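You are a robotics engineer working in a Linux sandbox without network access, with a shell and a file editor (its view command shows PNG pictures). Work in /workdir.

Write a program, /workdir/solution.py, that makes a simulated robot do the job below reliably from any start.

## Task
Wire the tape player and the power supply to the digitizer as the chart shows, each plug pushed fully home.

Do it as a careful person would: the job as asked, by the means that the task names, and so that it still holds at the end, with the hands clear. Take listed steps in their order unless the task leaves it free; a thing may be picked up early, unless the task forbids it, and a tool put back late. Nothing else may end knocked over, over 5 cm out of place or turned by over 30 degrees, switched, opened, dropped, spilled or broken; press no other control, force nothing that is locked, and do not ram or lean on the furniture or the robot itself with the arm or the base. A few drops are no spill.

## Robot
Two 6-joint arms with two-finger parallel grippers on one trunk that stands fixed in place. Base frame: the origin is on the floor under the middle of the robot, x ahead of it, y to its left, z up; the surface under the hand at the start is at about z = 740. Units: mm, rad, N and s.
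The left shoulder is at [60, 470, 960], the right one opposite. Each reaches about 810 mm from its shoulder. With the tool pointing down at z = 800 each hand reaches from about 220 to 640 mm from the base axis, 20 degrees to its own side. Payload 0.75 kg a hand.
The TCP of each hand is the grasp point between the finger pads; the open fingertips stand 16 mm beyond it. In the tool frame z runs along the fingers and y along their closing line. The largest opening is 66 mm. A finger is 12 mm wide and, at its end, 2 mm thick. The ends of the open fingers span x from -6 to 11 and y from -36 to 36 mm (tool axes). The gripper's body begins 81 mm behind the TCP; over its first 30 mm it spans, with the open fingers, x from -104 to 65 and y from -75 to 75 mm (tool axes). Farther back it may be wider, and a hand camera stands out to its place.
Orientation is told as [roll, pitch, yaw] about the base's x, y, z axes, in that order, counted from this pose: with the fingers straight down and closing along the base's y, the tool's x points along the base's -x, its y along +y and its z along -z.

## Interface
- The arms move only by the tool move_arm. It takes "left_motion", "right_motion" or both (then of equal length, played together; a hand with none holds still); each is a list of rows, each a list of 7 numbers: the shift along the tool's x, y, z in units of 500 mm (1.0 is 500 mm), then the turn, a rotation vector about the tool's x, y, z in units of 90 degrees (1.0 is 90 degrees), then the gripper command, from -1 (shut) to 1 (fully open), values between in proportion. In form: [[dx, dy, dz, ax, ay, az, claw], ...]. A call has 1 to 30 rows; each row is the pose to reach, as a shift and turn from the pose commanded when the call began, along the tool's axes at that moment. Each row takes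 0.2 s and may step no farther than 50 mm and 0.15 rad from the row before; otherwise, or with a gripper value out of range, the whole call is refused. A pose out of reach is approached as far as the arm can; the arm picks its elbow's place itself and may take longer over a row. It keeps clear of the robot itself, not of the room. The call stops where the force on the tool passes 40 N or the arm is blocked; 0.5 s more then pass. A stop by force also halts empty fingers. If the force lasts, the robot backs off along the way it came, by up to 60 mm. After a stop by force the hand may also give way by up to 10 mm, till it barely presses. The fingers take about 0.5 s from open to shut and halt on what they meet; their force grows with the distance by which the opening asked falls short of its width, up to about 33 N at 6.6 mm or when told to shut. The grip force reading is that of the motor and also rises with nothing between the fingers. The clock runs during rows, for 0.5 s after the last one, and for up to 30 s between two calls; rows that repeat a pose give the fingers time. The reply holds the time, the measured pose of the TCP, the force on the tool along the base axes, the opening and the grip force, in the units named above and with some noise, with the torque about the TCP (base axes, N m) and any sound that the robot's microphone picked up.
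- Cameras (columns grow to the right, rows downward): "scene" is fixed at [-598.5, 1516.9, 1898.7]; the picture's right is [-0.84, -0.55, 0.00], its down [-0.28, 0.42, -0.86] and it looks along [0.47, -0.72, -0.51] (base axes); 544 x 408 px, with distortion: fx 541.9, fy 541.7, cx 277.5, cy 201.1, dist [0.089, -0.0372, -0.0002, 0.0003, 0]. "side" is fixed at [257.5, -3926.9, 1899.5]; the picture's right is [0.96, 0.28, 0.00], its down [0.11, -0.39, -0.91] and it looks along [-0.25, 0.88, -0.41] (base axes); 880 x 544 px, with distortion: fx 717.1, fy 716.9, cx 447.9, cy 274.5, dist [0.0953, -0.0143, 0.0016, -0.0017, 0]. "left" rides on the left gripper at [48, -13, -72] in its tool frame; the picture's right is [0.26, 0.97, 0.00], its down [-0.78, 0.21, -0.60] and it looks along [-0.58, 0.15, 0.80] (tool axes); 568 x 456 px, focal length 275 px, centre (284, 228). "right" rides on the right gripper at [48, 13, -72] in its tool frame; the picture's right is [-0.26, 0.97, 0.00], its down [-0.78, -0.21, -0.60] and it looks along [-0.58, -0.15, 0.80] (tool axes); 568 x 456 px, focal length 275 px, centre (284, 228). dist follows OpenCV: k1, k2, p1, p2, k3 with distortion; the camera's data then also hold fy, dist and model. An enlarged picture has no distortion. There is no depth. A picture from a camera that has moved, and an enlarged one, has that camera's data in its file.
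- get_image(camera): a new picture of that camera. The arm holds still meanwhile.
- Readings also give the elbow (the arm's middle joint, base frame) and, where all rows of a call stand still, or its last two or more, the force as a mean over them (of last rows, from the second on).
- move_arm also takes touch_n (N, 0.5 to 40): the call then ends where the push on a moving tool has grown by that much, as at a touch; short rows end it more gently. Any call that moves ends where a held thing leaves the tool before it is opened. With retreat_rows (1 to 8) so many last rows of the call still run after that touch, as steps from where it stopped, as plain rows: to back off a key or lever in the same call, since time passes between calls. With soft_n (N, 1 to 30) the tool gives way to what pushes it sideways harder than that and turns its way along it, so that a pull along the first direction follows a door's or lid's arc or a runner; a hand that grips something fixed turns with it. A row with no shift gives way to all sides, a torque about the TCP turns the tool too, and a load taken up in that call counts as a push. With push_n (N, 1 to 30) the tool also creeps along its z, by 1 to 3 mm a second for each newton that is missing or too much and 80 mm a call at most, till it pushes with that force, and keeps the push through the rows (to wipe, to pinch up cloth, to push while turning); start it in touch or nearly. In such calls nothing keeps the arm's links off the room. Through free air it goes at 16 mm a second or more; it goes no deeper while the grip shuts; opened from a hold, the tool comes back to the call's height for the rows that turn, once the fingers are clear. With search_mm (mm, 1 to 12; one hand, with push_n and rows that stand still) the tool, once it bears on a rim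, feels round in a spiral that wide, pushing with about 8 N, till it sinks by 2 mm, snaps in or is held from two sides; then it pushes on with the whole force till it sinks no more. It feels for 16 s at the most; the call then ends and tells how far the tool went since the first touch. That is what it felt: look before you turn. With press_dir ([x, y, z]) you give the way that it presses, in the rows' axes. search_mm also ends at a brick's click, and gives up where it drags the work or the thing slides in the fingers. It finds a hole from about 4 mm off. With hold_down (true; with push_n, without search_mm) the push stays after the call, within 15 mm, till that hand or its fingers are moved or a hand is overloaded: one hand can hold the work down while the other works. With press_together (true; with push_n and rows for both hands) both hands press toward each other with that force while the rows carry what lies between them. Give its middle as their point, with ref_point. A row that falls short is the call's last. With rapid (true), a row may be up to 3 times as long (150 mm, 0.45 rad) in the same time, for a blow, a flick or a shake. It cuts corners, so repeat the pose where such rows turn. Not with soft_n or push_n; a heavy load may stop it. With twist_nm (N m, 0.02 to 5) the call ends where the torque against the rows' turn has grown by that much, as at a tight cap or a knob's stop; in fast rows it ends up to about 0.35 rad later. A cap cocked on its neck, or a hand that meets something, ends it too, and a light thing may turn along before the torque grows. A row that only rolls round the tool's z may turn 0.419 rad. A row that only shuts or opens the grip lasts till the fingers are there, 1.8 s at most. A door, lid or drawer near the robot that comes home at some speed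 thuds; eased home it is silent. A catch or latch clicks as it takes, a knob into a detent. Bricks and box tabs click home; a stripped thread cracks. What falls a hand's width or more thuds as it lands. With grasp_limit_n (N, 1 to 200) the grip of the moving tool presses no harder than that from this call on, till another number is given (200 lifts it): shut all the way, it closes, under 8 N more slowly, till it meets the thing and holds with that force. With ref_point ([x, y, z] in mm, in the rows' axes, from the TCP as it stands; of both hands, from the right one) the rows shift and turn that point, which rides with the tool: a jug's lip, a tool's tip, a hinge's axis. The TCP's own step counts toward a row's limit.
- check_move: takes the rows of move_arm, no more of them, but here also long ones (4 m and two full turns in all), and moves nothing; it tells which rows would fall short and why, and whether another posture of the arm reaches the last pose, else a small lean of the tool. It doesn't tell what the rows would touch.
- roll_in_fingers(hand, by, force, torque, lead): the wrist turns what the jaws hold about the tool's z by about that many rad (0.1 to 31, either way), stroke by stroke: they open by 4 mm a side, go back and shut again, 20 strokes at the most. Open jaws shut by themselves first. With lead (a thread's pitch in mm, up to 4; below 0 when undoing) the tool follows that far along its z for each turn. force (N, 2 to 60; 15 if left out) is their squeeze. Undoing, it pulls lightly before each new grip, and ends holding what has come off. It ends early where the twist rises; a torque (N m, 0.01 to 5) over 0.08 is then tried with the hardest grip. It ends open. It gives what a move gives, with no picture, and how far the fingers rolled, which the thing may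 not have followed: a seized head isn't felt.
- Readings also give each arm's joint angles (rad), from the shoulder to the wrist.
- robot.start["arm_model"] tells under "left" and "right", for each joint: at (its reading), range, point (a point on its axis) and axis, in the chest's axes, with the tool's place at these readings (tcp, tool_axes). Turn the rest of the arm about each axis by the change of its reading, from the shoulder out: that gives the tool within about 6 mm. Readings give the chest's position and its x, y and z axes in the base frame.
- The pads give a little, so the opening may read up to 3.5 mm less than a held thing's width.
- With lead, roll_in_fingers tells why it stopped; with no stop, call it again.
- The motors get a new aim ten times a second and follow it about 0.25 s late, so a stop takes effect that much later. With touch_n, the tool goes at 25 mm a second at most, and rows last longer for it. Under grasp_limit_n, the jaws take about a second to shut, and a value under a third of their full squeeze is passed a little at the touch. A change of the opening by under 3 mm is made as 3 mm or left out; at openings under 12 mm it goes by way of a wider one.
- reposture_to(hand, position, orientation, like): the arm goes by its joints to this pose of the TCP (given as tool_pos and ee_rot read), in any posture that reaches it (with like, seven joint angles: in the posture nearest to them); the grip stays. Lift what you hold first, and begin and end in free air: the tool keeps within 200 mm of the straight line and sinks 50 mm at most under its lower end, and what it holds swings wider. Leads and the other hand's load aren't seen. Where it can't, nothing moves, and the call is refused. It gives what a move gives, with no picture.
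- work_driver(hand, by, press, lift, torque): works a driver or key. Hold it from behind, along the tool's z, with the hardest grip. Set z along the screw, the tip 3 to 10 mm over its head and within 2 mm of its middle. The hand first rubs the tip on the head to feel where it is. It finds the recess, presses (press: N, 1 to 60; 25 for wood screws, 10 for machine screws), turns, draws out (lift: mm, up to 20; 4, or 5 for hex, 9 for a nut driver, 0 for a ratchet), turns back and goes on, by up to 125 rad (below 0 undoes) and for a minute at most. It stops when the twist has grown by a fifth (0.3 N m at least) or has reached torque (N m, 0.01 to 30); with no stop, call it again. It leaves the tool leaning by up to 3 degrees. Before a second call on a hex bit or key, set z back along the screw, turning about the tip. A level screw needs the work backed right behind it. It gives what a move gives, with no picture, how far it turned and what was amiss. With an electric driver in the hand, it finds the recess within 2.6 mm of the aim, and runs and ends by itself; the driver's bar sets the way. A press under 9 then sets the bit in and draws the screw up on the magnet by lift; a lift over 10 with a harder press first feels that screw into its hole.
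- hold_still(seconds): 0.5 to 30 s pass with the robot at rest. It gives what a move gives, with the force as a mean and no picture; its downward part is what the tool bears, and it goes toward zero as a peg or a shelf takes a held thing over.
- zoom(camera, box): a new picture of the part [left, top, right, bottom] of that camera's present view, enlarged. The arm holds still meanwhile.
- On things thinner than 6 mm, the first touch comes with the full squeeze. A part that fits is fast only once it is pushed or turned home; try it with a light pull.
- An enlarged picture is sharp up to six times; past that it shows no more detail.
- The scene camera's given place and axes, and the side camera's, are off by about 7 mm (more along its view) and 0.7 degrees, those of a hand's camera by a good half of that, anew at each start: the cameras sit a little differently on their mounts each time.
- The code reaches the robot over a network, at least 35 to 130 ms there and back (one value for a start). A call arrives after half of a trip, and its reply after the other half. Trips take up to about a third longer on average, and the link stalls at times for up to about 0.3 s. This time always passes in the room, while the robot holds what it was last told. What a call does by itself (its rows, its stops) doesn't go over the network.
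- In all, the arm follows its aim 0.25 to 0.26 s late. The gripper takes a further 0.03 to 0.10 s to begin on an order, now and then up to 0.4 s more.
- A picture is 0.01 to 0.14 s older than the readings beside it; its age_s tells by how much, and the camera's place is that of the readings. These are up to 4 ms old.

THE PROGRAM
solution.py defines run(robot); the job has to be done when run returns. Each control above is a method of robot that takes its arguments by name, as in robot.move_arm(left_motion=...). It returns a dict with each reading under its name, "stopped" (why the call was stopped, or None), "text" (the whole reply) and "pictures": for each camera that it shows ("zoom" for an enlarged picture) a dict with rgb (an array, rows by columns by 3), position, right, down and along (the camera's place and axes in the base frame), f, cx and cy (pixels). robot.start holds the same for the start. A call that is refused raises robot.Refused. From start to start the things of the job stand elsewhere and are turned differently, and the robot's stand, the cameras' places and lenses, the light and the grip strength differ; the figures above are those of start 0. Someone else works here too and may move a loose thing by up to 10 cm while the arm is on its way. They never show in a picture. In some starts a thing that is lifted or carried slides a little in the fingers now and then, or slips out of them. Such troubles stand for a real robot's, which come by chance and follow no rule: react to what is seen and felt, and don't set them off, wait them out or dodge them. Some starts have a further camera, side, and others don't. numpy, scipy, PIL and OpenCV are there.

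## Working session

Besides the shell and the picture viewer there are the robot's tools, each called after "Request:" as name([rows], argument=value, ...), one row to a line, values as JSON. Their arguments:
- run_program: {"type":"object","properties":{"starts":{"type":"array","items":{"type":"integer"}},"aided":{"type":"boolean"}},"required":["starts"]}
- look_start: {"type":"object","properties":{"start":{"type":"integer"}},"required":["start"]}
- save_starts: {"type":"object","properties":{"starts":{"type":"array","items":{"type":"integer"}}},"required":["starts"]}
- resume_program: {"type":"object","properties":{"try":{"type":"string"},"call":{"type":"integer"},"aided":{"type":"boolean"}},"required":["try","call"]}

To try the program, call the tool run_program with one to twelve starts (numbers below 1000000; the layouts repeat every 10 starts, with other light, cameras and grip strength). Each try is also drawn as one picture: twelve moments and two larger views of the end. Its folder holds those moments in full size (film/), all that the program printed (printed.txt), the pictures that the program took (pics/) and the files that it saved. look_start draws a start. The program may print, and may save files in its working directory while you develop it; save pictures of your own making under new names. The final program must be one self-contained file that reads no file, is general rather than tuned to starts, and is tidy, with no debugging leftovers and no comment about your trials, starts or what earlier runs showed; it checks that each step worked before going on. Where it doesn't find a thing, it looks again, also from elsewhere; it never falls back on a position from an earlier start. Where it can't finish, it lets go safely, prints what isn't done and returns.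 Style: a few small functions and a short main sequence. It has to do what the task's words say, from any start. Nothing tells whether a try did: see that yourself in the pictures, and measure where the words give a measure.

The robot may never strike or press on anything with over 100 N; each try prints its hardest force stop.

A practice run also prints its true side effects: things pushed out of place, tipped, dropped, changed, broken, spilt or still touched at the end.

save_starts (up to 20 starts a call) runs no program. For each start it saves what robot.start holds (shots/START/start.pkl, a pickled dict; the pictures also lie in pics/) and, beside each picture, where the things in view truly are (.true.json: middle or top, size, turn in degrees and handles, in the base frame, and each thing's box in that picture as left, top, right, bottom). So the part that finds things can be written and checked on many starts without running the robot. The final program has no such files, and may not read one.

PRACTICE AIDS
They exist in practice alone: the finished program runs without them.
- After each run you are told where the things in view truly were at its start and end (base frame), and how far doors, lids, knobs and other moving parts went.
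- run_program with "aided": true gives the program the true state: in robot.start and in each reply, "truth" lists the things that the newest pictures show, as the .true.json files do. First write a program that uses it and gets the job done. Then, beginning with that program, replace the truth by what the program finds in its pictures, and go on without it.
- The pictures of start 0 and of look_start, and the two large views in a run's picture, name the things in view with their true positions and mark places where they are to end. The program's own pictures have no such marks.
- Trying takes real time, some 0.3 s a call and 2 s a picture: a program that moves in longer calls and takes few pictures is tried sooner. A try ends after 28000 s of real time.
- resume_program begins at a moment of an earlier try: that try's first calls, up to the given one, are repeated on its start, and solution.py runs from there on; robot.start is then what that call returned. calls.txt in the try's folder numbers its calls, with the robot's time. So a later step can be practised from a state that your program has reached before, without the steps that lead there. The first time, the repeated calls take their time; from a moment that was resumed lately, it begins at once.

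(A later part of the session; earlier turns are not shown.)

```bash
cd /workdir && cat src/i_act.py src/g_survey.py
```

```text
# ---------------------------------------------------------------- handling the plugs

PAD = np.array([3.5, 0, 10])


def grasp(cell, arm, q, opening):
    """Bring the fingers down to a posture and shut them; gives the width that they hold."""
    target = arm.tool_at(q)
    upward = unit(np.cross(np.cross(target[:3, 1], UP), target[:3, 1]))
    arm.opening = opening
    cell.travel(cell.use(arm), cell.above(arm, q, target[2, 3] - cell.table + 50))
    arm.glide(pose(15 * upward) @ target)
    arm.settle(pose(15 * upward) @ target, PAD, np.array([1.5, 1.5, 3]), 3)
    miss = arm.settle(target, PAD, np.array([1.5, 1.5, .7]), 4)
    note("descended", miss, carry(arm.tool(), PAD) - carry(target, PAD), quiet=miss < 1.5)
    if miss > 6:
        raise Trouble("the fingers did not get down")
    return arm.grip(0)


def let_go(arm):
    """Take the load off the arm, open the fingers and draw them back."""
    arm.glide(arm.tool())
    arm.grip(max(arm.opening, RELEASE_OPENING))
    arm.glide(moved(arm.tool(), (0, 0, -35, 0, 0, 0)))
    arm.opening = OPENING


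def measure(view, plug, held, play):
    """The frame of the held plug in the tool's, from a view; None if it isn't seen there."""
    fit = plug.fit_in(view, view.tool() @ held, play, view.finger_free([np.sign(view.arm.mount[1, 3])], .2))
    note("held", view.width, fit.count, fit.quality, twist(inv(view.tool() @ held) @ fit.pose()) / spread(1, 1), fit=fit, quiet=fit.quality > .6)
    return view.arm.mount @ fit.relative if 9.5 < view.width < 13.3 and fit.quality > .4 else None


def look_in_hand(arm, plug, held):
    view = arm.look_at(carry(arm.tool() @ held, MIDDLE), 2.5)
    held = measure(view, plug, held, spread((2, .7, 1.5), (.5, 4, 1.5)))
    if held is None:
        raise Trouble(f"the {plug.colour} plug is not held well")
    return held


def pick(cell, arm, plug, pitch, goal):
    """Grip a lying plug after a close look at it, and lift it a little. Gives its frame in the tool's."""
    cell.tried_grips.append(plug.middle())
    look_closely(cell, arm, plug.frame)
    fresh = [new for new in cell.loose(plug.colour) if np.linalg.norm(new.middle() - plug.middle()) < 20]
    same = fresh and fresh[0] is not plug and fresh[0].covered <= plug.covered
    way = same and way_to_pick(cell, arm, fresh[0], pitch, goal)
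    if not way:
        raise Trouble(f"the {plug.colour} plug does not lie as it did")
    forget(cell, cell.loose(plug.colour))
    note("pick", way.opening, way.roll / DEG, fresh[0].frame[2, 0], quiet=way.opening < 25 and not way.roll and not fresh[0].frame[2, 0])
    width = grasp(cell, arm, way.q, way.opening)
    if not 9.5 < width < 13.3:
        raise Trouble(f"the fingers shut to {width} mm on the {plug.colour} plug")
    arm.glide(pose(30 * UP - 20 * (arm.tool() @ way.held)[:3, 0] * (1, 1, 0)) @ arm.tool())
    return way.held


def lay_down(cell, arm, colour, held):
    """Lay the held plug down, if possible where an arm can take it straight to its jack."""
    place, q = way_to_lay(cell, arm, colour, held)
    note("laying down", place, heading((arm.tool_at(q) @ held)[:3, 0]) / DEG)
    wonder_about(cell, place, 90)
    cell.travel(arm, cell.above(arm, q, 50))
    arm.glide(arm.tool_at(q))
    let_go(arm)


def best_pull(cell, end, frames):
    pull = cheapest(itertools.islice(ways_to_pull(cell, end, frames), 10))
    if not pull:
        raise Trouble(f"the {end.colour} lead can't be drawn clear")
    return pull[1:]


def drag(arm, shift):
    """Draw what is held over the table, but no farther than it comes along lightly."""
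    start = arm.tool()
    for part in np.linspace(0, 1, int(np.linalg.norm(shift) / 15) + 2):
        target = pose(15 * UP + part * shift) @ start
        arm.glide(target)
        if np.linalg.norm((arm.tool() - target)[:3, 3]) > 7:
            note("drag held back", part)
            break
    arm.glide(raised(arm.tool(), start[2, 3] + 5 - arm.tool()[2, 3]))


def pull_clear(cell, end):
    """Draw a lead's end, which can't be gripped well where it is, into the open."""
    cell.tried_pulls.append(end.middle())
    look_over(cell, end.middle())
    arm, _, _, frame = best_pull(cell, end, cell.cables[end.colour])
    look_closely(cell, arm, frame @ pose(-MIDDLE))
    fresh = [other for other in cell.cables[end.colour] if np.linalg.norm((other - frame)[:3, 3]) < 40]
    arm, grip, shift, frame = best_pull(cell, end, fresh)
    note("PULL", end.colour, end.middle(), arm.side, frame[:3, 3], grip.opening, shift)
    cell.tried_pulls.append(frame[:3, 3])
    width = grasp(cell, arm, grip.q, grip.opening)
    note("pinch", width)
    if width < 1:
        raise Trouble(f"the fingers missed the {end.colour} lead")
    forget(cell, cell.loose(end.colour))
    wonder_about(cell, np.linspace(end.middle(), frame[:3, 3] + shift, 5), 70)
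    drag(arm, shift)
    note("pulled", arm.read("grip_width"))
    let_go(arm)


# ---------------------------------------------------------------- plugging in

AIMS = [(0, 0), (0, 1.2), (0, -1.2), (1.2, 0), (-1.2, 0)]
RIM, ENTERED, HOME_GAP, MOST_SHOVE = 1.3, 3., 2., 40.
LEANING_PUSH, FIRM_PUSH, MOST_PUSH, LEAN, HOLDING_FORCE = 17., 20., 27., 2.5, 21.


class Insertion:
    """A held plug on its way into a jack. Its depth is that of the pin's tip behind the box's front."""

    def __init__(self, arm, plug, held, box, roll):
        self.arm, self.plug, self.held, self.box, self.roll = arm, plug, held, box, roll
        self.jack, self.point = box.jack(plug.colour), np.array([plug.pin, 0, 0])
        self.inside = plug.colour in box.filled

    def tip(self):
        """The depth, and how far the tip is to the left of the hole and over it."""
        return carry(inv(self.jack) @ self.arm.tool() @ self.held, self.point)

    def tool_for(self, depth, aim=(0, 0)):
        return rolled(self.jack @ pose((depth - self.plug.pin, *aim)), self.roll) @ inv(self.held)

    def look(self):
        """Find the plug and the jack anew in one close view; False if either is unclear.

        With the pin inside, the box is also sought where the plug may have pushed it to.
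        """
        arm, plug = self.arm, self.plug
        view = arm.look_at((arm.tool() @ self.held)[:3, 3], 1.9)
        held = measure(view, plug, self.held, spread((.7, .3, .5), (.2, 1, .5)))
        if held is None:
            return False
        view.hide([carry(view.tool() @ held, plug.hull())] + self.box.plug_bodies(but=plug.colour))
        pushed = [level(carry(view.tool() @ held, np.array([gap, 0, 0])), heading(self.jack[:3, 0])) for gap in (3.5, 0)]
        fits = [self.box.fit_jack(view, plug.colour, guess, spread((2, 1.5, .7), (.2, .2, 1.2)))
                for guess in [self.jack] + pushed * self.inside]
        fit = max(fits, key=lambda fit: fit.count * fit.quality)
        note("tip", carry(inv(fit.pose()) @ view.tool() @ held, self.point), fit.count, fit.quality, (twist(inv(self.jack) @ fit.pose()) / spread(1, 1))[[0, 1, 2, 5]], fit=fit)
        if fit.quality < .5:
            return False
        self.box.shoved += self.inside * (inv(self.jack) @ fit.pose())[0, 3]
        self.held, self.jack = held, fit.pose()
        self.inside = bool(self.tip()[0] > ENTERED and (self.inside or np.linalg.norm(self.tip()[1:]) < 2))
        self.box.place_by_jack(plug.colour, self.jack)
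        return True

    def push(self, shift, forces):
        """Shift the plug along the jack's axes, pushing it in and leaning on it with these forces, a row each."""
        axes, pin = self.jack[:3, :3], carry(self.held, np.array([3, 0, 0]))
        parts = np.clip(np.arange(len(forces)) / 2 - .5, .001, 1)
        self.arm.send([self.arm.lead(axes @ shift * part, axes @ (push, 0, -lean), pin)
                       for part, (push, lean) in zip(parts, forces)])

    def line_up(self, aim):
        """Bring the tip to just before the hole, with the plug along the jack's axis."""
        for attempt in range(7):
            if self.look():
                depth, *offset = self.tip()
                askew = np.linalg.norm((inv(self.jack) @ self.arm.tool() @ self.held)[1:3, 0]) / DEG
                if -5.5 < depth < -1.3 and np.linalg.norm(np.subtract(offset, aim)) < 1.2 and askew < 1 + attempt / 3:
                    return True
                self.arm.settle(self.tool_for(-3.3, aim), carry(self.held, self.point * [[1], [-2]]), .7, 4)
        return False

    def feed(self, aim=(0, 0)):
        """Steer the tip off the rim and slide the pin in as far as it goes lightly. True if it is in."""
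        for firmer in range(5):
            depth, *offset = self.tip()
            if self.inside and depth > max(4.5, self.plug.pin - 7) or np.linalg.norm(offset) > 3:
                break
            forward, push = (4 - depth, 2) if depth < -RIM else (1.2, 2 + firmer) if depth < RIM else (2.5, 5 + firmer)
            self.push((forward, *np.subtract(aim, offset) * (not self.inside)), [(0, 0)] * 2 + [(push, 0)] * 3)
            if not self.look():
                break
        return self.inside

    def enter(self):
        """Set the pin into the hole; where it stays on the rim, try a little beside."""
        for aim in AIMS:
            if not self.line_up(aim):
                return False
            if self.feed(aim):
                return True
            self.arm.glide(self.tool_for(-6, aim), stride=4)
        return False

    def draw_out(self):
        """Draw a plug that is not home out of the jack, lifting a little. True if it came."""
        for pull in (4, 9):
            self.push((-self.tip()[0] / 2 - 3, 0, 0), [(0, -1)] + [(-pull, -2)] * 3 + [(0, 0)] * 2)
            if self.look() and not self.inside:
                return True
        return False

    def go_home(self, lean):
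        """Push in strokes till the plug is heard to snap or seen to be home.

        Leaning on the plug keeps a light box from sliding, but too much of it jams the pin.
        """
        push, heard = LEANING_PUSH if lean else FIRM_PUSH, len(self.arm.heard)
        for _ in range(5):
            shoved, rising = self.box.shoved, [(2, 0), (4, lean / 2), (7, lean), (4 + push / 2, lean)]
            self.push((2, 0, -.8 * bool(lean)), rising + [(push, lean)] * 2 + [(6, lean / 2), (4, 0), (4, 0)])
            note("push", push, lean, self.tip()[0], self.tip()[1:])
            seen = self.look()
            if "snap" in self.arm.heard[heard:] or seen and self.tip()[0] > self.plug.pin - 1:
                return True
            if not seen or self.box.shoved > MOST_SHOVE or lean and not (self.draw_out() and self.enter()):
                break
            if self.box.shoved > shoved + 3:
                lean = min(lean + 1.5, 3.5)
            else:
                push, lean = min(push + 3, MOST_PUSH), .6 * lean
        return False


@contextlib.contextmanager
def steadied(helper, over, down):
    """Press a box onto the table with a hand's shut fingertips; gives whether they bear on it."""
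    top = carry(helper.tool_at(down), FINGERTIP)[2] - HOVER
    try:
        helper.opening = 0
        helper.follow([over])
        helper.glide(helper.tool_at(down))
        for shift, force in ((HOVER + 2, 2), (1, HOLDING_FORCE)):
            helper.send([helper.lead(-shift * UP * part, -force * UP * part, FINGERTIP) for part in (.01, .4, .8, 1, 1)])
        note("steady", helper.side, carry(helper.tool(), FINGERTIP) - carry(helper.tool_at(down), FINGERTIP) + HOVER * UP, helper.read("force"))
        yield abs(carry(helper.tool(), FINGERTIP)[2] - top) < 7
    finally:
        helper.glide(helper.tool_at(over))
        helper.follow([rest_posture(helper)])
        helper.opening = OPENING


def push_home(cell, insertion, may_swap):
    """Push a plug home whose pin is in the jack, with the other hand holding a light box if it can.

    If the box could be held only with the hands swapped, and that is allowed, the plug is just lodged.
    """
    arm, box, colour = insertion.arm, insertion.box, insertion.plug.colour
    if not box.light:
        return insertion.go_home(0)
    steady = way_to_steady(cell, arm, arm.joints(), box, colour)
    if steady:
        with steadied(cell.other(arm), *steady) as firm:
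            return insertion.go_home(0 if firm else LEAN)
    swapped = may_swap and grips_in_jack(cell, box, colour).get(cell.other(arm))
    if swapped and way_to_steady(cell, cell.other(arm), swapped.q, box, colour):
        note("swap")
        insertion.push((1, 0, 0), [(4, 0)] + [(8, 0)] * 3)
        return False
    return insertion.go_home(LEAN)


def plug_in(cell, insertion, may_swap):
    """Push the held plug home and let go of it. One that stays outside the jack is drawn back."""
    arm, box, colour, home = insertion.arm, insertion.box, insertion.plug.colour, False
    try:
        if insertion.look() and insertion.feed() if insertion.inside else insertion.enter():
            home = push_home(cell, insertion, may_swap)
    finally:
        cell.doubts = [jack for jack in cell.doubts if jack != (box, colour)]
        if insertion.inside:
            box.filled.add(colour)
            cell.doubts += [(box, colour)] * (not home)
            let_go(arm)
        else:
            box.filled.discard(colour)
            arm.glide(pose(-20 * box.frame[:3, 0]) @ arm.tool(), stride=5)
    if not insertion.inside:
        raise Trouble(f"the {colour} plug did not go into the {box.name}")


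@contextlib.contextmanager
def carrying(cell, arm, colour, held):
    """Lay the plug down afterwards if it is still in the hand."""
    try:
        yield
    finally:
        if not arm.opening:
            wonder_about(cell, arm.tool()[:3, 3], 150)
            if arm.read("grip_width") > 1:
                lay_down(cell, arm, colour, held)


def approach(cell, arm, plug, held, box):
    """Carry the held plug to over its jack and find both anew. Gives the way to insert it."""
    last = None
    for _ in range(5):
        way, jack = way_to_insert(cell, arm, box, plug.colour, held), box.jack(plug.colour)
        if not way:
            raise Trouble(f"the {plug.colour} plug can't go into the {box.name} as it is held")
        if last is not None and np.linalg.norm((jack - last)[:3, 3]) < 15:
            return way
        last, over = jack, arm.solve(pose(-50 * jack[:3, 0]) @ arm.tool_at(way.q), way.q)
        cell.travel(arm, cell.above(arm, way.q if over is None else over, TRAVEL_HEIGHT))
        held = look_in_hand(arm, plug, held)
        if not box.find_in(arm.look_at(jack[:3, 3], 1.2).hide([carry(arm.tool() @ held, plug.hull())])):
            break
    raise Lost(box)


def wire(cell, plug, arm, pitch, goal):
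    """Take a plug to its jack or, with no goal, to a place from which it can go there."""
    note("JOB", plug.colour, plug.middle(), arm.side, pitch / DEG, goal is not None and cell.next_box(plug.colour).name)
    box, held = cell.next_box(plug.colour), pick(cell, arm, plug, pitch, goal)
    with carrying(cell, arm, plug.colour, held):
        if goal is not None:
            way = approach(cell, arm, plug, look_in_hand(arm, plug, held), box)
            note("roll", way.roll / DEG)
            insertion = Insertion(arm, plug, way.held, box, way.roll)
            arm.glide(pose(25 * UP - 12 * box.frame[:3, 0]) @ insertion.tool_for(-12), stride=25)
            arm.glide(insertion.tool_for(-12))
            plug_in(cell, insertion, may_swap=True)


def push_again(cell, box, colour):
    """Grip a plug that stands out of its jack, with an arm that the other can help, and push it home."""
    grips = grips_in_jack(cell, box, colour)
    if not grips:
        raise OutOfReach(f"the {colour} plug in the {box.name} is out of reach")
    unhelped = {arm: box.light and not way_to_steady(cell, arm, way.q, box, colour) for arm, way in grips.items()}
    arm = min(grips, key=lambda arm: (unhelped[arm], grips[arm].cost))
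    note("AGAIN", colour, box.name, arm.side)
    gap, way = gap_at(cell, box, colour, [arm]), grips[arm]
    if gap is None:
        raise Trouble(f"the {colour} plug was not seen in the {box.name}")
    plug = Plug(colour, rolled(box.jack(colour), way.roll) @ pose((-gap, 0, 0)))
    grasp(cell, arm, arm.posture(plug.frame @ inv(way.held), way.q), PICK_OPENING)
    insertion = Insertion(arm, plug, look_in_hand(arm, plug, way.held), box, way.roll)
    with carrying(cell, arm, colour, way.held):
        plug_in(cell, insertion, may_swap=False)


def check_seat(cell, box, colour):
    """Look at a plug in a jack; one that stands out is pushed again, one that is gone is sought anew."""
    gap = gap_at(cell, box, colour)
    if gap is not None and gap > HOME_GAP:
        return push_again(cell, box, colour)
    cell.doubts.remove((box, colour))
    if gap is None:
        box.filled.remove(colour)
        wonder_about(cell, box.jack(colour)[:3, 3], 200)


# ---------------------------------------------------------------- finding the plugs

def nearness(points, others, width):
    """From 1 down to 0 as points and others lie farther apart on the table."""
    offsets = np.reshape(points, (-1, 1, 3)) - np.reshape(others, (1, -1, 3))
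    return np.exp(-(offsets[..., :2] ** 2).sum(axis=2) / width ** 2)


def wonder_about(cell, places, width):
    """Mark the table round these places as worth a look."""
    outside = cell.gaps(cell.places + 40 * UP) > 10
    cell.interest = np.maximum(cell.interest, nearness(cell.places, places, width).max(axis=1) * outside)


def wonder_about_all(cell):
    ends = [carry(box.frame, np.array([-130, y, 0])) for box, y in ((cell.player, 200), (cell.supply, 0))]
    wonder_about(cell, np.linspace(*ends, 20), 160)


def forget(cell, plugs):
    for plug in plugs:
        cell.plugs.remove(plug)
        wonder_about(cell, plug.middle(), 90)


def observe(cell, view):
    """Bring what is known of the loose plugs and the cables up to date with a view."""
    plan = Plan(view, cell.table, cell.boxes)
    cell.interest[plan.sees(cell.places, 22)] *= .1
    seen = plan.sees(cell.places, 8)
    cell.clutter[seen] = plan.at(plan.clutter > .7, cell.places[:, None] + patch(*[range(-9, 10, 3)] * 2))[seen]
    for colour in plan.colours:
        known, wanted = cell.loose(colour), len(cell.open_boxes(colour))
        found = plan.plugs(colour, known)[:wanted]
        if found: note("saw", colour, [(p.middle()[:2].round(), round(heading(p.frame[:3, 0]) / DEG), "crowded" * int(p.crowded) + "covered" * int(p.covered)) for p in found])
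        cell.plugs = [plug for plug in cell.plugs if plug not in known
                      or all(np.linalg.norm(plug.middle() - new.middle()) > 30 for new in found)]
        forget(cell, [plug for plug in cell.loose(colour) if plan.sees(plug.middle()[None], 28)[0]])
        forget(cell, cell.loose(colour)[::-1][wanted - len(found):])
        cell.plugs += found
        unseen = [frame for frame in cell.cables.get(colour, []) if not plan.sees(frame[None, :3, 3], 12)[0]]
        cell.cables[colour] = unseen + plan.cables(colour, found)


def look_over(cell, point):
    yaw = heading(cell.digitizer.frame[:3, 0]) + cell.rng.uniform(-20, 20) * DEG
    with contextlib.suppress(OutOfReach):
        arm = cell.face(point, 270, yaw, -8 * DEG)
        for part in LOWER_HALVES:
            observe(cell, arm.look(part))


def survey(cell):
    """Look at the table where it is most worth it, till every loose plug is known or all has been seen."""
    while len(cell.plugs) < len(cell.open_jacks()):
        worth = nearness(cell.places[::3], cell.places, 80) @ cell.interest ** 2
        if worth.max() < 2:
            return
        point = cell.places[::3][worth.argmax()]
        cell.interest *= 1 - .3 * nearness(cell.places, point, 120)[:, 0]
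        look_over(cell, point)


def look_closely(cell, arm, frame):
    """Look at the place of a grip just before taking it."""
    point = carry(frame, MIDDLE)
    observe(cell, cell.face(point, 205, heading(frame[:3, 0]), 8 * DEG, [arm]).look_at(point, 2))


def gap_at(cell, box, colour, arms=None):
    """How far the plug in a jack stands out from home, as seen from above; None if there is none."""
    for turn in (0, 30, -30):
        point = box.jack(colour)[:3, 3]
        view = cell.face(point, 200, heading(box.frame[:3, 0]) + turn * DEG, 12 * DEG, arms).look_at(point, 2)
        clear = view.clear
        jack = box.fit_jack(view.hide(box.plug_bodies()), colour, box.jack(colour), spread((3, 3, 1), (.3, .3, 1.5)))
        if jack.quality < .7:
            note("gap: box unclear", jack.count, jack.quality, fit=jack)
            locate(cell, box)
            continue
        box.place_by_jack(colour, jack.pose())
        guesses = [jack.pose(), jack.pose() @ pose((-5, 0, 0), (0, -4 * DEG, 0))]
        fits = [Plug(colour, None, pin_shows=False).fit_in(view, guess, spread((2, .4, .4), (1, 2, 2)), clear) for guess in guesses]
        fit = max(fits, key=lambda fit: fit.quality)
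        note("gap", box.name, colour, jack.count, jack.quality, fit.count, fit.quality, twist(inv(jack.pose()) @ fit.pose()) / spread(1, 1), fit=fit)
        if fit.quality > .5:
            return -(inv(jack.pose()) @ fit.pose())[0, 3]
    return None
```

```bash
cd /workdir && cat src/b_vision.py src/c_boxes.py
```

```text
# ---------------------------------------------------------------- pictures

# Sections of a finger in the tool frame: z, least and most x, least and most y outward from its pad.
FINGER = [(15, -2, 8.3, .5, 2), (-30, -18, 15, 4.7, 25), (-42, -23, 21, 5.7, 36), (-62, -30, 24, 7, 40)]
FINGER_PIECES = np.array([[(x, y, z) for z, *sides in pair for x in sides[:2] for y in sides[2:]]
                          for pair in zip(FINGER, FINGER[1:])])


class View:
    """A picture of a hand camera with the joint readings at which it was taken."""

    def __init__(self, arm, picture):
        self.arm, self.rgb, self.f = arm, picture["rgb"], picture["f"]
        self.centre = np.array([picture["cx"], picture["cy"]]) - .5
        self.size = np.array(self.rgb.shape[1::-1])
        self.width = float(arm.read("grip_width"))
        self.q = arm.joint_readings()
        q = arm.solve(arm.stand @ camera_reading(picture) @ inv(arm.given_mount), self.q)
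        if q is not None and np.abs(q - self.q).max() > .004:
            self.q = q
        lab = cv2.cvtColor(self.rgb.astype(np.float32) / 255, cv2.COLOR_RGB2Lab)
        self.lab = cv2.GaussianBlur(lab, (0, 0), .8)
        self.clear = self.finger_free((-1, 1), 1.5)

    def tool(self):
        return self.arm.tool_at(self.q + self.arm.offset)

    def camera(self):
        return self.tool() @ self.arm.mount

    def pixels(self, points):
        """Pixels of points that are given in the camera's frame."""
        return np.clip(self.centre + self.f * points[..., :2] / np.maximum(points[..., 2:], 1.), -2e4, 2e4)

    def project(self, points):
        return self.pixels(carry(inv(self.camera()), points))

    def on_level(self, pixels, z):
        """Where the rays through these pixels meet the height z."""
        camera = self.camera()
        rays = np.insert((pixels - self.centre) / self.f, 2, 1, axis=-1) @ camera[:3, :3].T
        return camera[:3, 3] + rays * (camera[2, 3] - z) / np.maximum(-rays[..., 2:], 1e-3)

    def cover(self, solids):
        """Mask of what these convex solids hide."""
        mask = np.zeros(self.rgb.shape[:2], np.uint8)
        for points in solids:
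            cv2.fillConvexPoly(mask, cv2.convexHull(self.project(points).astype(np.int32)), 1)
        return mask

    def finger_free(self, sides, margin):
        """Mask of what shows past the fingers on these sides, with a margin in mm."""
        fingers = [carry(self.tool(), (piece + (0, self.width / 2, 0)) * (1, side, 1))
                   for piece in FINGER_PIECES for side in sides]
        distance = cv2.distanceTransform(1 - self.cover(fingers), cv2.DIST_L2, 3)
        return (distance > margin * self.f / 90).astype(np.uint8)

    def hide(self, solids):
        """Leave out what lies behind these solids."""
        self.clear = self.clear * (1 - cv2.dilate(self.cover(solids), np.ones((5, 5))))
        return self


def sample(image, pixels, how=cv2.INTER_LINEAR):
    """Values of an image at these pixels; zero outside of it."""
    grid = pixels.reshape(len(pixels), -1, 2).astype(np.float32)
    return cv2.remap(image, grid, None, how).reshape(pixels.shape[:-1] + image.shape[2:])


def find_edges(view, pixels, normals, reach):
    """For each pixel, how far along its normal the best edge lies, and how steep that is."""
    steps = np.arange(-np.ceil(reach) - 1, np.ceil(reach) + 1.1, .5)
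    beside = np.array([-1.2, 0, 1.2])[:, None] * (normals[:, None, ::-1] * (1, -1))
    grid = (pixels[:, None] + steps[:, None] * normals[:, None])[:, :, None] + beside[:, None]
    profile = sample(view.lab, np.clip(grid, 0, view.size - 1)).mean(axis=2)
    slope = np.linalg.norm(profile[:, 2:] - profile[:, :-2], axis=2)
    peak = (slope[:, 1:-1] >= slope[:, :-2]) & (slope[:, 1:-1] >= slope[:, 2:])
    k = np.argmax(np.sqrt(slope[:, 1:-1]) * peak * np.exp(-(steps[2:-2] / reach) ** 2), axis=1)
    left, top, right = (slope[np.arange(len(k)), k + i] for i in range(3))
    fine = np.clip(.25 * (right - left) / np.maximum(2 * top - left - right, 1e-6), -.25, .25)
    return steps[k + 2] + fine, top * peak.any(axis=1)


class Fit:
    """The pose of a thing in a view, from the edges of its outline.

    outline(eye) gives the edge points that show from there, with their directions and how
    true each is (mm). The pose stays near the guess by the standard deviations in play.
    """

    def __init__(self, view, outline, guess, play, reach, clear=None):
        clear = view.clear if clear is None else clear
        first = inv(view.camera()) @ guess
        self.view, self.relative = view, first
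        self.info, self.count, self.quality = np.zeros((6, 6)), 0, 0.
        blur = max(1., view.f / 500)
        for width in np.geomspace(max(reach, 2 * blur), 2 * blur, 7).tolist() + [2 * blur] * 2:
            points, tangents, slack = outline(inv(self.relative)[:3, 3])
            seen = carry(self.relative, points)
            keep = (seen[:, 2] > 30) & (np.abs(view.pixels(seen) - view.size / 2) < view.size / 2 - 4).all(axis=1)
            if keep.sum() > 5:
                keep &= sample(clear, view.pixels(seen), cv2.INTER_NEAREST) > 0
            if keep.sum() <= 5:
                self.info, self.count, self.quality = np.zeros((6, 6)), 0, 0.
                return
            points, tangents, slack, seen = points[keep], tangents[keep], slack[keep], seen[keep]
            pixels, scale = view.pixels(seen), view.f / seen[:, 2]
            along = unit(view.pixels(carry(self.relative, points + .1 * tangents)) - pixels)
            normals = along[:, ::-1] * (1, -1)
            offset, steep = find_edges(view, pixels, normals, width)
            push = np.c_[normals, -(normals * seen[:, :2]).sum(axis=1) / seen[:, 2]] * scale[:, None]
            push = push @ self.relative[:3, :3]
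            J = np.hstack([push, np.cross(points, push)])
            noise = np.hypot(.4 * blur, slack * scale)
            step, tolerance = np.zeros(6), np.maximum(noise, width / 4)
            pull = twist(inv(self.relative) @ first) / play ** 2
            for _ in range(4):
                miss = (offset - J @ step) / tolerance
                weight = np.clip(steep - 1, 0, 3) / 3 / (1 + miss ** 2) ** 2 / noise ** 2
                self.info = J.T @ (J * weight[:, None])
                step = np.linalg.solve(self.info + np.diag(play ** -2.), J.T @ (weight * offset) + pull)
            self.relative = moved(self.relative, step)
            self.good = (np.abs(offset - J @ step) < 1.6 * noise) & (steep > 1.5)
            self.points, self.count, self.quality = points, int(self.good.sum()), self.good.mean()

    def pose(self):
        return self.view.camera() @ self.relative

    def whitener(self, floor):
        """W such that W @ twist is the error in standard deviations, with at least this floor."""
        info = self.info - self.info @ np.linalg.solve(self.info + np.diag(floor ** -2.), self.info)
        values, vectors = np.linalg.eigh(info * np.outer(floor, floor))
        return np.sqrt(np.maximum(values, 0))[:, None] * vectors.T / floor


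def tints(rgb):
    """How red, yellow and blue each pixel is, whatever its brightness."""
    r, g, b = np.moveaxis(rgb.astype(np.float32), -1, 0)
    total = r + g + b + 30
    return {"red": (r - np.maximum(g, b)) / total, "yellow": (np.minimum(r, g) - b) / total,
            "blue": (b - r) / total}


# ---------------------------------------------------------------- the boxes

TABLE, JACK_HEIGHT, JACK_RADIUS, PLUG_RADIUS, FEET = 740., 45., 9.2, 6.5, 4.6


def segment(a, b, normals, slack, spacing=6.):
    """Rows of point, direction, the normals of the faces on both sides, and slack."""
    a, b = np.array(a, float), np.array(b, float)
    n = max(2, int(np.linalg.norm(b - a) / spacing))
    return [np.r_[a + (b - a) * (i + .5) / n, unit(b - a), normals[0], normals[1], slack] for i in range(n)]


def block(xs, ys, zs, spacing=np.inf):
    """Points that fill a cuboid, or only its corners."""
    spans = (np.unique(np.linspace(a, b, int((b - a) / spacing) + 2)) for a, b in (xs, ys, zs))
    return np.array(list(itertools.product(*spans)))


class Box:
    """A device. Its frame lies on the table under the middle of its front, x pointing into it."""

    def __init__(self, name, size, jacks, panel=None):
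        self.name, self.jacks, self.frame, self.filled, self.shoved = name, jacks, None, set(), 0.
        self.width, self.depth, self.height = size
        self.light = self.width < 300
        front, top, left = (-1, 0, 0), (0, 0, 1), (0, 1, 0)
        x0, x1, y, z = .9, self.depth - .9, self.width / 2 - .7, self.height - .9
        rows = segment((x0, -y, z), (x0, y, z), (front, top), .7, 4)
        rows += segment((x1, -y, z), (x1, y, z), (top, top), .7)
        rows += segment((x0, -y, FEET), (x0, y, FEET), (front, front), 1., 6)
        for s in (-1, 1):
            side = np.multiply(left, s)
            rows += segment((x0, s * y, z), (x1, s * y, z), (side, top), .7)
            rows += segment((x0, s * y, FEET), (x0, s * y, z), (side, front), .7, 4)
        if panel:
            normal, corners = panel
            for a, b in zip(corners, np.roll(corners, 1, axis=0)):
                rows += segment(a + .08 * (b - a), b - .08 * (b - a), (normal, normal), .2, 5)
        for y, a in itertools.product(jacks.values(), np.arange(32) * np.pi / 16):
            rim = (-.15, y + JACK_RADIUS * np.cos(a), JACK_HEIGHT + JACK_RADIUS * np.sin(a))
            rows.append(np.r_[rim, 0, -np.sin(a), np.cos(a), front, front, .12])
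        self.edges = np.array(rows)
        self.paint = (("red", block((0, 0), np.add((-4, 4), jacks["red"]), (41, 49))) if "red" in jacks
                      else ("blue", block((10, 130), (-45, 45), (self.height,) * 2, 50)))

    def outline(self, eye):
        rays = unit(eye - self.edges[:, :3])
        facing = np.maximum((rays * self.edges[:, 6:9]).sum(axis=1), (rays * self.edges[:, 9:12]).sum(axis=1))
        edges = self.edges[facing > .15]
        return edges[:, :3], edges[:, 3:6], edges[:, 12]

    def jack(self, colour):
        return self.frame @ pose((0, self.jacks[colour], JACK_HEIGHT))

    def fit_jack(self, view, colour, guess, play):
        """The fit of the whole box, told as the pose of one jack."""
        origin = np.array([0, self.jacks[colour], JACK_HEIGHT])

        def outline(eye):
            points, tangents, slack = self.outline(eye + origin)
            return points - origin, tangents, slack
        return Fit(view, outline, guess, play, view.f / 45)

    def place_by_jack(self, colour, jack):
        self.frame = upright(jack @ pose((0, -self.jacks[colour], -JACK_HEIGHT)), self.frame[2, 3])

    def body(self, margin=0.):
        half = self.width / 2 + margin
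        return carry(self.frame, block((-margin, self.depth + margin), (-half, half), (0, self.height + margin)))

    def plug_bodies(self, but=None):
        return [carry(self.jack(colour), block((-42, 0), (-7, 7), (-8, 7))) for colour in self.filled - {but}]

    def distance(self, points):
        """How far these points are outside the box and the plugs in it."""
        local, half = carry(inv(self.frame), points), np.array([self.depth, self.width, self.height]) / 2
        beyond = np.abs(local - half * (1, 0, 1)) - half
        gaps = [np.linalg.norm(np.maximum(beyond, 0), axis=-1) + np.minimum(beyond.max(axis=-1), 0)]
        for colour in self.filled:
            y = self.jacks[colour]
            nearest = np.clip(local, (-40, y, JACK_HEIGHT), (0, y, JACK_HEIGHT))
            gaps.append(np.linalg.norm(local - nearest, axis=-1) - PLUG_RADIUS)
        return np.min(gaps, axis=0)

    def painted(self, view, frame, shifts=np.zeros((1, 3))):
        """How much of the box's own colour shows where it should, for each shift of a frame."""
        paint = np.float32(tints(view.rgb)[self.paint[0]] > .1) - .4 * view.clear
        return sample(paint, view.project(carry(frame, self.paint[1])[:, None] + shifts)).mean(axis=0)

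    def likely_frames(self, view):
        """The frames that suit a view best, up to 12 cm and 40 degrees from the present one."""
        dx, dy = (cv2.Sobel(view.lab, cv2.CV_32F, *order) / 4 for order in ((1, 0), (0, 1)))
        steep = np.array([np.linalg.norm(dx * np.cos(a) + dy * np.sin(a), axis=2) for a in np.arange(8) * np.pi / 8])
        sharp, grow = np.float32((steep > 3) & (steep > .95 * steep.max(axis=0))), np.ones((int(view.f / 40) | 1,) * 2)
        edges = [(cv2.dilate(image, grow) - .4) * view.clear for image in sharp]
        shifts, found = block((-120, 120), (-120, 120), (0, 0), 6), []
        for turn in np.arange(-39, 40, 3) * DEG:
            frame = self.frame @ pose(turn=UP * turn)
            points, tangents, _ = (rows[::3] for rows in self.outline(carry(inv(frame), view.camera()[:3, 3])))
            along = view.project(carry(frame, points + tangents)) - view.project(carry(frame, points))
            bins = np.round(heading(along.T) * 8 / np.pi + 4).astype(int) % 8
            pixels = view.project(carry(frame, points)[:, None] + shifts)
            scores = 15 * self.painted(view, frame, shifts)
            scores += sum(sample(edges[k], pixels[bins == k]).sum(axis=0) for k in set(bins))
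            found.append((scores.max(), pose(shifts[scores.argmax()]) @ frame))
        return [frame for _, frame in sorted(found, key=lambda item: -item[0])[:6]]

    def find_in(self, view):
        """Set the frame by a view, also if the box has been moved. False if it isn't seen."""
        fits = [Fit(view, self.outline, frame, spread((6, 6, 1), (.3, .3, 3)), view.f / 40)
                for frame in [self.frame] + self.likely_frames(view)]
        fit = max(fits, key=lambda fit: fit.count * fit.quality ** 2)
        note("find", self.name, fit.count, fit.quality, self.painted(view, fit.pose())[0], twist(inv(self.frame) @ fit.pose()) / spread(1, 1), fit=fit)
        stayed = np.linalg.norm((fit.pose() - self.frame)[:3, 3]) < 4
        if fit.count < (30 if stayed else 70) or fit.quality < .6 or self.painted(view, fit.pose())[0] < -.15:
            return False
        self.frame = upright(fit.pose(), self.frame[2, 3])
        return True


def make_boxes():
    label = np.array([(0, y, z) for y, z in ((50, 25), (151, 25), (151, 65), (50, 65))])
    display = np.array([(x, y, 75) for x, y in ((73.4, -48), (126.5, -48), (126.5, 48), (73.4, 48))])
    return (Box("tape player", (360, 250, 90), {"red": -30, "white": -75, "yellow": -120}, ((-1, 0, 0), label)),
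            Box("digitizer", (240, 140, 75), {"yellow": 75, "white": 30, "red": -15, "black": -80}, (UP, display)),
            Box("power supply", (110, 140, 75), {"black": 0}))


def find_discs(view, colour, z):
    """Places of the round patches of this colour that have the size of a jack."""
    mask = (cv2.GaussianBlur(tints(view.rgb)[colour], (0, 0), .7) > .17).astype(np.uint8)
    for contour in cv2.findContours(mask, cv2.RETR_EXTERNAL, cv2.CHAIN_APPROX_NONE)[0]:
        if len(contour) < 14:
            continue
        centre, axes, _ = cv2.fitEllipse(contour)
        place = view.on_level(np.array(centre), z)
        expected = 2 * JACK_RADIUS * view.f / carry(inv(view.camera()), place)[2]
        if .55 < max(axes) / expected < 1.6 and cv2.contourArea(contour) > .7 * axes[0] * axes[1]:
            yield place


def spot_by_jacks(view, boxes, table):
    """Fits of the boxes whose red and yellow jacks show in a view; needs no calibration."""
    fits, eye = {}, view.camera()[:3, 3]
    reds, yellows = (list(find_discs(view, colour, table + JACK_HEIGHT)) for colour in ("red", "yellow"))
    for red, yellow, box in itertools.product(reds, yellows, boxes):
        span = box.jacks["red"] - box.jacks["yellow"]
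        scale = abs(span) / np.linalg.norm(red - yellow)
        middle, yaw = eye + scale * ((red + yellow) / 2 - eye), heading((red - yellow) / span) - np.pi / 2
        if not .8 < scale < 1.25 or np.cos(yaw - heading(middle - eye)) < .3:
            continue
        to_frame = pose((0, -box.jacks["white"], -JACK_HEIGHT))
        for swing in np.array([0, -4, 4, -8, 8]) * DEG:
            axis = unit(np.cross(middle - eye, red - yellow))
            guess = pose(middle, axis * swing) @ level((0, 0, 0), yaw) @ to_frame
            fit = Fit(view, box.outline, guess, spread(15, 5), view.f / 35)
            if fit.quality > .55 and fit.count > max(70, fits[box].count if box in fits else 0):
                fits[box] = fit
    return fits


def calibrate(arms, sightings, table):
    """Adjust the arms' calibration, the boxes' frames and the table's height to all sightings."""
    boxes, pivot = list({box: 0 for box, _ in sightings}), pose((400, 0, TABLE))
    play = np.r_[np.tile(ARM_PLAY, 2), 10, .5 * DEG, .5 * DEG, np.tile([300, 300, 3], len(boxes))]
    whiteners = [fit.whitener(spread(.4, .1)) for _, fit in sightings]
    for tolerance in (1e3, 100, 30, 10, 5, 4, 4, 4, 4):
        state = [np.r_[arm.offset, twist(inv(arm.given_mount) @ arm.mount)] for arm in arms]
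        state = np.r_[np.ravel(state), table - TABLE, twist(arms[0].stand)[3:5], np.zeros(3 * len(boxes))]
        H, g, misses = np.diag(play ** -2), -state / play ** 2, []
        for (box, fit), W in zip(sightings, whiteners):
            arm, J = fit.view.arm, np.zeros((6, len(play)))
            a, b = 12 * arms.index(arm), 27 + 3 * boxes.index(box)
            J[:, a:a + 6] = adjoint(inv(arm.mount @ fit.relative)) @ arm.chain(fit.view.q + arm.offset)[2]
            J[:, a + 6:a + 12] = adjoint(inv(fit.relative))
            J[:, 25:27] = adjoint(inv(fit.pose()) @ pivot)[:, 3:5]
            J[2, 24] = J[0, b] = J[1, b + 1] = J[5, b + 2] = -1
            error, J = W @ twist(inv(fit.pose()) @ box.frame), W @ J
            weight = 1 / (1 + error @ error / tolerance ** 2)
            H, g = H + weight * J.T @ J, g + weight * J.T @ error
            misses.append(np.linalg.norm(error))
        step = np.linalg.solve(H, g)
        table += step[24]
        for arm, part in zip(arms, step[:24].reshape(2, 12)):
            arm.offset, arm.mount = arm.offset + part[:6], moved(arm.mount, part[6:])
            arm.stand = pivot @ pose(turn=(*step[25:27], 0)) @ inv(pivot) @ arm.stand
        for box, (x, y, yaw) in zip(boxes, step[27:].reshape(-1, 3)):
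            box.frame = box.frame @ level((x, y, table - box.frame[2, 3]), yaw)
    return table, np.array(misses)


def upright(T, z):
    return level((T[0, 3], T[1, 3], z), heading(T[:3, 0]))
```

```bash
cd /workdir && cat src/d_plugs.py; cat dev/build.sh dev/hooks.py 2>/dev/null | head -120; ls dev
```

```text
# ---------------------------------------------------------------- the plugs

PLUG_BODY = [(0, 6.47), (-27.5, 6.47), (-28.2, 5.7), (-28.2, 4.15), (-38.2, 2.92), (-38.2, 2), (-46, 2)]
PHONO_PIN, BARREL_PIN = [(14.2, 0), (14.2, .6), (12.2, 1.6), (0, 1.6)], [(9.5, 0), (9.5, 1.2), (8, 2.55), (0, 2.55)]
MIDDLE = np.array([-14., 0, 0])


class Plug:
    """A plug. Its frame lies in the middle of its body's front, with x along the pin."""

    def __init__(self, colour, frame, pin_shows=True):
        self.colour, self.frame, self.crowded, self.covered = colour, frame, False, False
        pin = (BARREL_PIN if colour == "black" else PHONO_PIN) if pin_shows else [(0, 0)]
        self.profile = np.array(pin + PLUG_BODY, float)
        self.pin = self.profile[0, 0]

    def middle(self):
        return carry(self.frame, MIDDLE)

    def outline(self, eye):
        """The silhouette: lines along the cones of the profile, and arcs of its rims."""
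        rows, turns = [], np.linspace(0, 2 * np.pi, 36, endpoint=False)
        outward = np.c_[0 * turns, np.cos(turns), np.sin(turns)]
        sides = unit(np.diff(self.profile[:-2], axis=0))[:, ::-1] * (1, -1)
        for (x, r), (x1, r1), normal in zip(self.profile, self.profile[1:], sides):
            cosine = (r * normal[1] + (x - eye[0]) * normal[0]) / max(normal[1] * np.hypot(*eye[1:]), 1e-6)
            for sign in (-1, 1) if abs(cosine) < 1 and x - x1 > 1.5 else ():
                turn = heading(eye[1:]) + sign * np.arccos(cosine)
                a, b = ((u, v * np.cos(turn), v * np.sin(turn)) for u, v in ((x, r), (x1, r1)))
                rows += [np.r_[row[:6], .25 if x > 0 else .1] for row in segment(a, b, (UP, UP), 0, 1.2)]
        for (x, r), before, after in zip(self.profile[1:], sides, sides[1:]):
            points = r * outward + (x, 0, 0)
            facing = [((eye - points) * (n[1] * outward + (n[0], 0, 0))).sum(axis=1) > 0 for n in (before, after)]
            rim = np.c_[points, np.cross((1, 0, 0), outward), np.full(len(turns), .25 if x > 0 else .1)]
            if before[0] * after[1] > before[1] * after[0]:
                rows += list(rim[facing[0] != facing[1]][::1 if r > 3.3 else 3])
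        rows = np.array(rows)
        ray = rows[:, None, :3] + unit(eye - rows[:, :3])[:, None] * np.arange(1, 30, 1.5)[:, None]
        radius = np.interp(-ray[..., 0], -self.profile[:, 0], self.profile[:, 1], 0, 0)
        rows = rows[(np.hypot(ray[..., 1], ray[..., 2]) > radius - .15).all(axis=1)]
        return rows[:, :3], rows[:, 3:6], rows[:, 6]

    def fit_in(self, view, guess, play, clear=None):
        """The best fit from near a guess; it is tried farther afield only if it is poor."""
        reach, best = 2 * view.f / np.linalg.norm(guess[:3, 3] - view.camera()[:3, 3]), None
        for shift in ((0, 0, 0), (-1, 0, 0), (1, 0, 0), (0, -1, 0), (0, 1, 0), (-2, 0, 0), (2, 0, 0)):
            fit = Fit(view, self.outline, guess @ pose(shift * play[:3]), play, reach, clear)
            best = fit if best is None or fit.count > best.count else best
            if best.quality > .85:
                break
        return best

    def hull(self):
        turns = np.arange(12) * np.pi / 6
        return np.array([(x, r * np.cos(a), r * np.sin(a)) for x, r in self.profile for a in turns])


def patch(xs, ys):
    return np.array([(x, y, 0) for x in xs for y in ys], float)


def ramp(values, low, high):
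    return np.clip((values - low) / (high - low), 0, 1)


# Patches round a plug's middle, and how much its colour there counts for or against a plug.
PLUG_PATTERN = [(patch(range(-11, 13, 3), (-4.5, 4.5)), .7), (patch(range(-36, -15, 2), (0,)), .3),
                (patch(range(-12, 13, 5), (-11, 11)), -.5), (patch(range(-30, -18, 3), (-7, 7)), -.3),
                (patch(range(19, 27, 2), (-5.5, 5.5)), -.3), (patch((32, 36), range(-6, 7, 3)), -.6)]
CABLE_PATTERN = [(patch(range(-12, 13, 3), (0,)), 1), (patch(range(-10, 11, 4), (-6, 6)), -1)]
BESIDE_PLUG = patch(range(-13, 8, 2), (-14, -12, -10, 10, 12, 14))
ON_PLUG = patch(range(-14, 13, 2), (-2, 0, 2))
BESIDE_CABLE = patch(range(-12, 13, 3), (-15, -12, -9, -7, 7, 9, 12, 15))
PLANK_FRONT, PLANK_BOTTOM, PLANK_TOP = 183., 770., 837.


def lead_colours(rgb, valid):
    """How much each pixel of a picture of the table has each lead's colour, from 0 to 1."""
    r, g, b = np.moveaxis(np.log(rgb + np.float32(4)), -1, 0)
    shades, known = np.dstack([g - 3.5, g - r, g - b]), valid[::4, ::4]
    small = np.clip(shades[::4, ::4] * (60, 150, 150) + 128.5, 0, 255).astype(np.uint8)
    small[~known] = np.median(small[known], axis=0) if known.any() else 0
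    table = (cv2.resize(np.float32(cv2.medianBlur(small, 15)), rgb.shape[1::-1]) - 128) / np.float32((60, 150, 150))
    light, cyan, yellow = np.moveaxis(shades - table, -1, 0)
    grey = ramp(cyan - yellow, .04, .13)
    colours = {"black": np.maximum(grey * ramp(-light, 0, .25), ramp(np.minimum(cyan, yellow) - light, .8, 1.2)),
               "yellow": ramp(yellow, .15, .5) * ramp(cyan, -.4, -.2),
               "white": grey * ramp(light, -.25, -.05),
               "red": ramp(-cyan, .2, .5)}
    return {colour: amount * valid for colour, amount in colours.items()}


class Plan:
    """A view of the table redrawn as seen from above, one pixel a mm, sorted by the leads' colours."""

    def __init__(self, view, table, boxes):
        self.view, self.height = view, table + PLUG_RADIUS
        eye = view.camera()[:3, 3]
        above = eye[2] - self.height
        corners = view.on_level(view.size * np.array([(0, 0), (0, 1), (1, 0), (1, 1)]), self.height)[:, :2]
        self.origin, end = np.clip([corners.min(axis=0), corners.max(axis=0)], eye[:2] - 450, eye[:2] + 450)
        x, y = np.meshgrid(*map(np.arange, self.origin, end + 8))
        self.points = np.dstack([x, y, 0 * x + self.height])
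        pixels = view.project(self.points)
        hidden = view.cover([solid for box in boxes for solid in [box.body(1)] + box.plug_bodies()])
        self.valid = sample(view.clear * (1 - hidden), pixels, cv2.INTER_NEAREST) > 0
        self.valid &= np.linalg.norm(self.points - eye, axis=2) < 1.8 * above
        for z in (PLANK_BOTTOM, PLANK_TOP):
            self.valid &= x + (eye[0] - x) * (z - self.height) / above > PLANK_FRONT
        self.rgb = sample(cv2.GaussianBlur(view.rgb, (0, 0), .3 + view.f / above / 3), pixels)
        self.colours = lead_colours(self.rgb, self.valid)
        self.clutter = np.max(list(self.colours.values()), axis=0)

    def at(self, image, points):
        """The mean of an image over each of these sets of points."""
        pixels = points.reshape(-1, points.shape[-2], 3)[..., :2] - self.origin
        return sample(np.asarray(image, np.float32), pixels).mean(axis=1)

    def sees(self, places, margin):
        return self.at(self.valid, places[:, None] + patch(*[(-margin, 0, margin)] * 2)) > .99

    def match(self, colour, pattern, places, yaws):
        """How well a pattern fits at each of these headings and places, up to 1."""
        scores = 0
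        for points, weight in pattern:
            image = np.where(self.valid, self.colours[colour], weight < 0) - np.float32(weight < 0)
            means = [self.at(image, places[:, None] + carry(level((0, 0, 0), yaw), points)) for yaw in yaws]
            scores = scores + weight * (np.array(means) + (weight < 0))
        return scores

    def guesses(self, colour):
        """Frames where the patches of this colour have the shape of a plug, and how well."""
        thick = cv2.blur(self.colours[colour], (9, 9)) > .6
        count, labels = cv2.connectedComponents(thick.astype(np.uint8))
        yaws = np.arange(0, 360, 6) * DEG
        for places in (self.points[labels == i] for i in range(1, count)):
            scores = self.match(colour, PLUG_PATTERN, places, yaws) if 25 < len(places) < 2500 else np.zeros(1)
            if scores.max() > .55:
                k = scores.max(axis=1).argmax()
                yield level(places[scores[k] > scores.max() - .03].mean(axis=0), yaws[k]) @ pose(-MIDDLE), scores.max()

    def fit_lying(self, plug):
        """The fit of a plug that lies flat or, if that is poor, with one end up."""
        fits = []
        for tilt in np.array([0, 20, -15]) * DEG:
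            middle = self.view.on_level(self.view.project(plug.middle()), self.height + 20 * abs(tilt))
            guess = level(middle, heading(plug.frame[:3, 0])) @ pose(turn=(0, tilt, 0)) @ pose(-MIDDLE)
            fits.append(plug.fit_in(self.view, guess, spread((3, 2, 2), (1, 5, 6))))
            if fits[-1].quality > .8 or not fits[0].count:
                break
        return max(fits, key=lambda fit: fit.count)

    def resting(self, plug, frame):
        """A fitted frame made level if it nearly is, and set on the table along the line of sight if it nearly touches."""
        tilt = -np.arcsin(frame[2, 0])
        turn = level((0, 0, 0), heading(frame[:3, 0])) @ pose(turn=(0, tilt * (abs(tilt) > 8 * DEG), 0))
        lowest = self.height - PLUG_RADIUS - carry(turn, plug.hull()[:-12] - MIDDLE)[:, 2].min()
        middle = carry(frame, MIDDLE)
        if middle[2] < lowest + 3:
            middle = self.view.on_level(self.view.project(middle), lowest)
        return pose(middle) @ turn @ pose(-MIDDLE)

    def plugs(self, colour, known=()):
        """The plugs of this colour that lie in view; the known ones are also sought by their edges alone."""
        found = []
        for frame, score in [*self.guesses(colour), *((plug.frame, .6) for plug in known)]:
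            plug = Plug(colour, frame)
            if any(np.linalg.norm(plug.middle() - other.middle()) < 14 for other in found):
                continue
            fit = self.fit_lying(plug)
            if fit.count > 35 and fit.quality > max(.55, 1.35 - score):
                plug.frame = self.resting(plug, fit.pose())
                around = level(self.view.on_level(self.view.project(plug.middle()), self.height), heading(plug.frame[:3, 0]))
                plug.crowded = self.at(self.clutter > .7, carry(around, BESIDE_PLUG))[0] > .04
                plug.covered = plug.crowded and self.at(self.colours[colour] < .4, carry(around, ON_PLUG))[0] > .08
                found.append(plug)
        return found

    def is_free(self, frame, beside):
        return self.at(self.clutter > .7, carry(frame, beside))[0] < .03

    def cables(self, colour, plugs):
        """Frames on this colour's cable and on its plugs, x along them, where they lie free enough to be pinched."""
        places, yaws, found = self.points[self.colours[colour] > .7][::2], np.arange(0, 180, 6) * DEG, []
        if 0 < len(places) < 20000:
            scores = self.match(colour, CABLE_PATTERN, places, yaws)
            for j in np.argsort(-scores.max(axis=0))[:(scores.max(axis=0) > .8).sum()]:
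                if all(np.linalg.norm(places[j] - other[:3, 3]) > 12 for other in found):
                    found.append(level(places[j], yaws[scores[:, j].argmax()]))
        found = [frame for frame in found if self.is_free(frame, BESIDE_CABLE)]
        for frame in found:
            frame[:2, 3] = self.view.on_level(self.view.project(frame[:3, 3]), self.height - PLUG_RADIUS + 2)[:2]
        on_plugs = [plug.frame @ pose((x, 0, 0)) for plug in plugs for x in (-7, -16, -25, -34)]
        return found + [frame for frame in on_plugs if self.is_free(frame, BESIDE_PLUG + (2.5, 0, 0))]
#!/bin/bash
# build.sh [experiment file]  -> solution.py with development hooks
cd /workdir; cat src/*.py $1 dev/hook.py > solution.py; python3 -m py_compile solution.py && wc -l solution.py; date
ang.py
band.py
base0.py
boxes.py
build.sh
bx1.py
cal1.py
cal2.py
carve.py
det1.py
ed.py
fitarm.py
fits.py
hook.py
idq.py
ins.py
lay.py
mont.py
moves.py
nn.py
off.py
pl1.py
planv.py
plot.py
pushes.py
reach.py
rect.py
resume.py
sfm.py
short.py
stiff.py
t1.py
trace.py
x1.py
x2.py
x3.py
x4.py
x5.py
```

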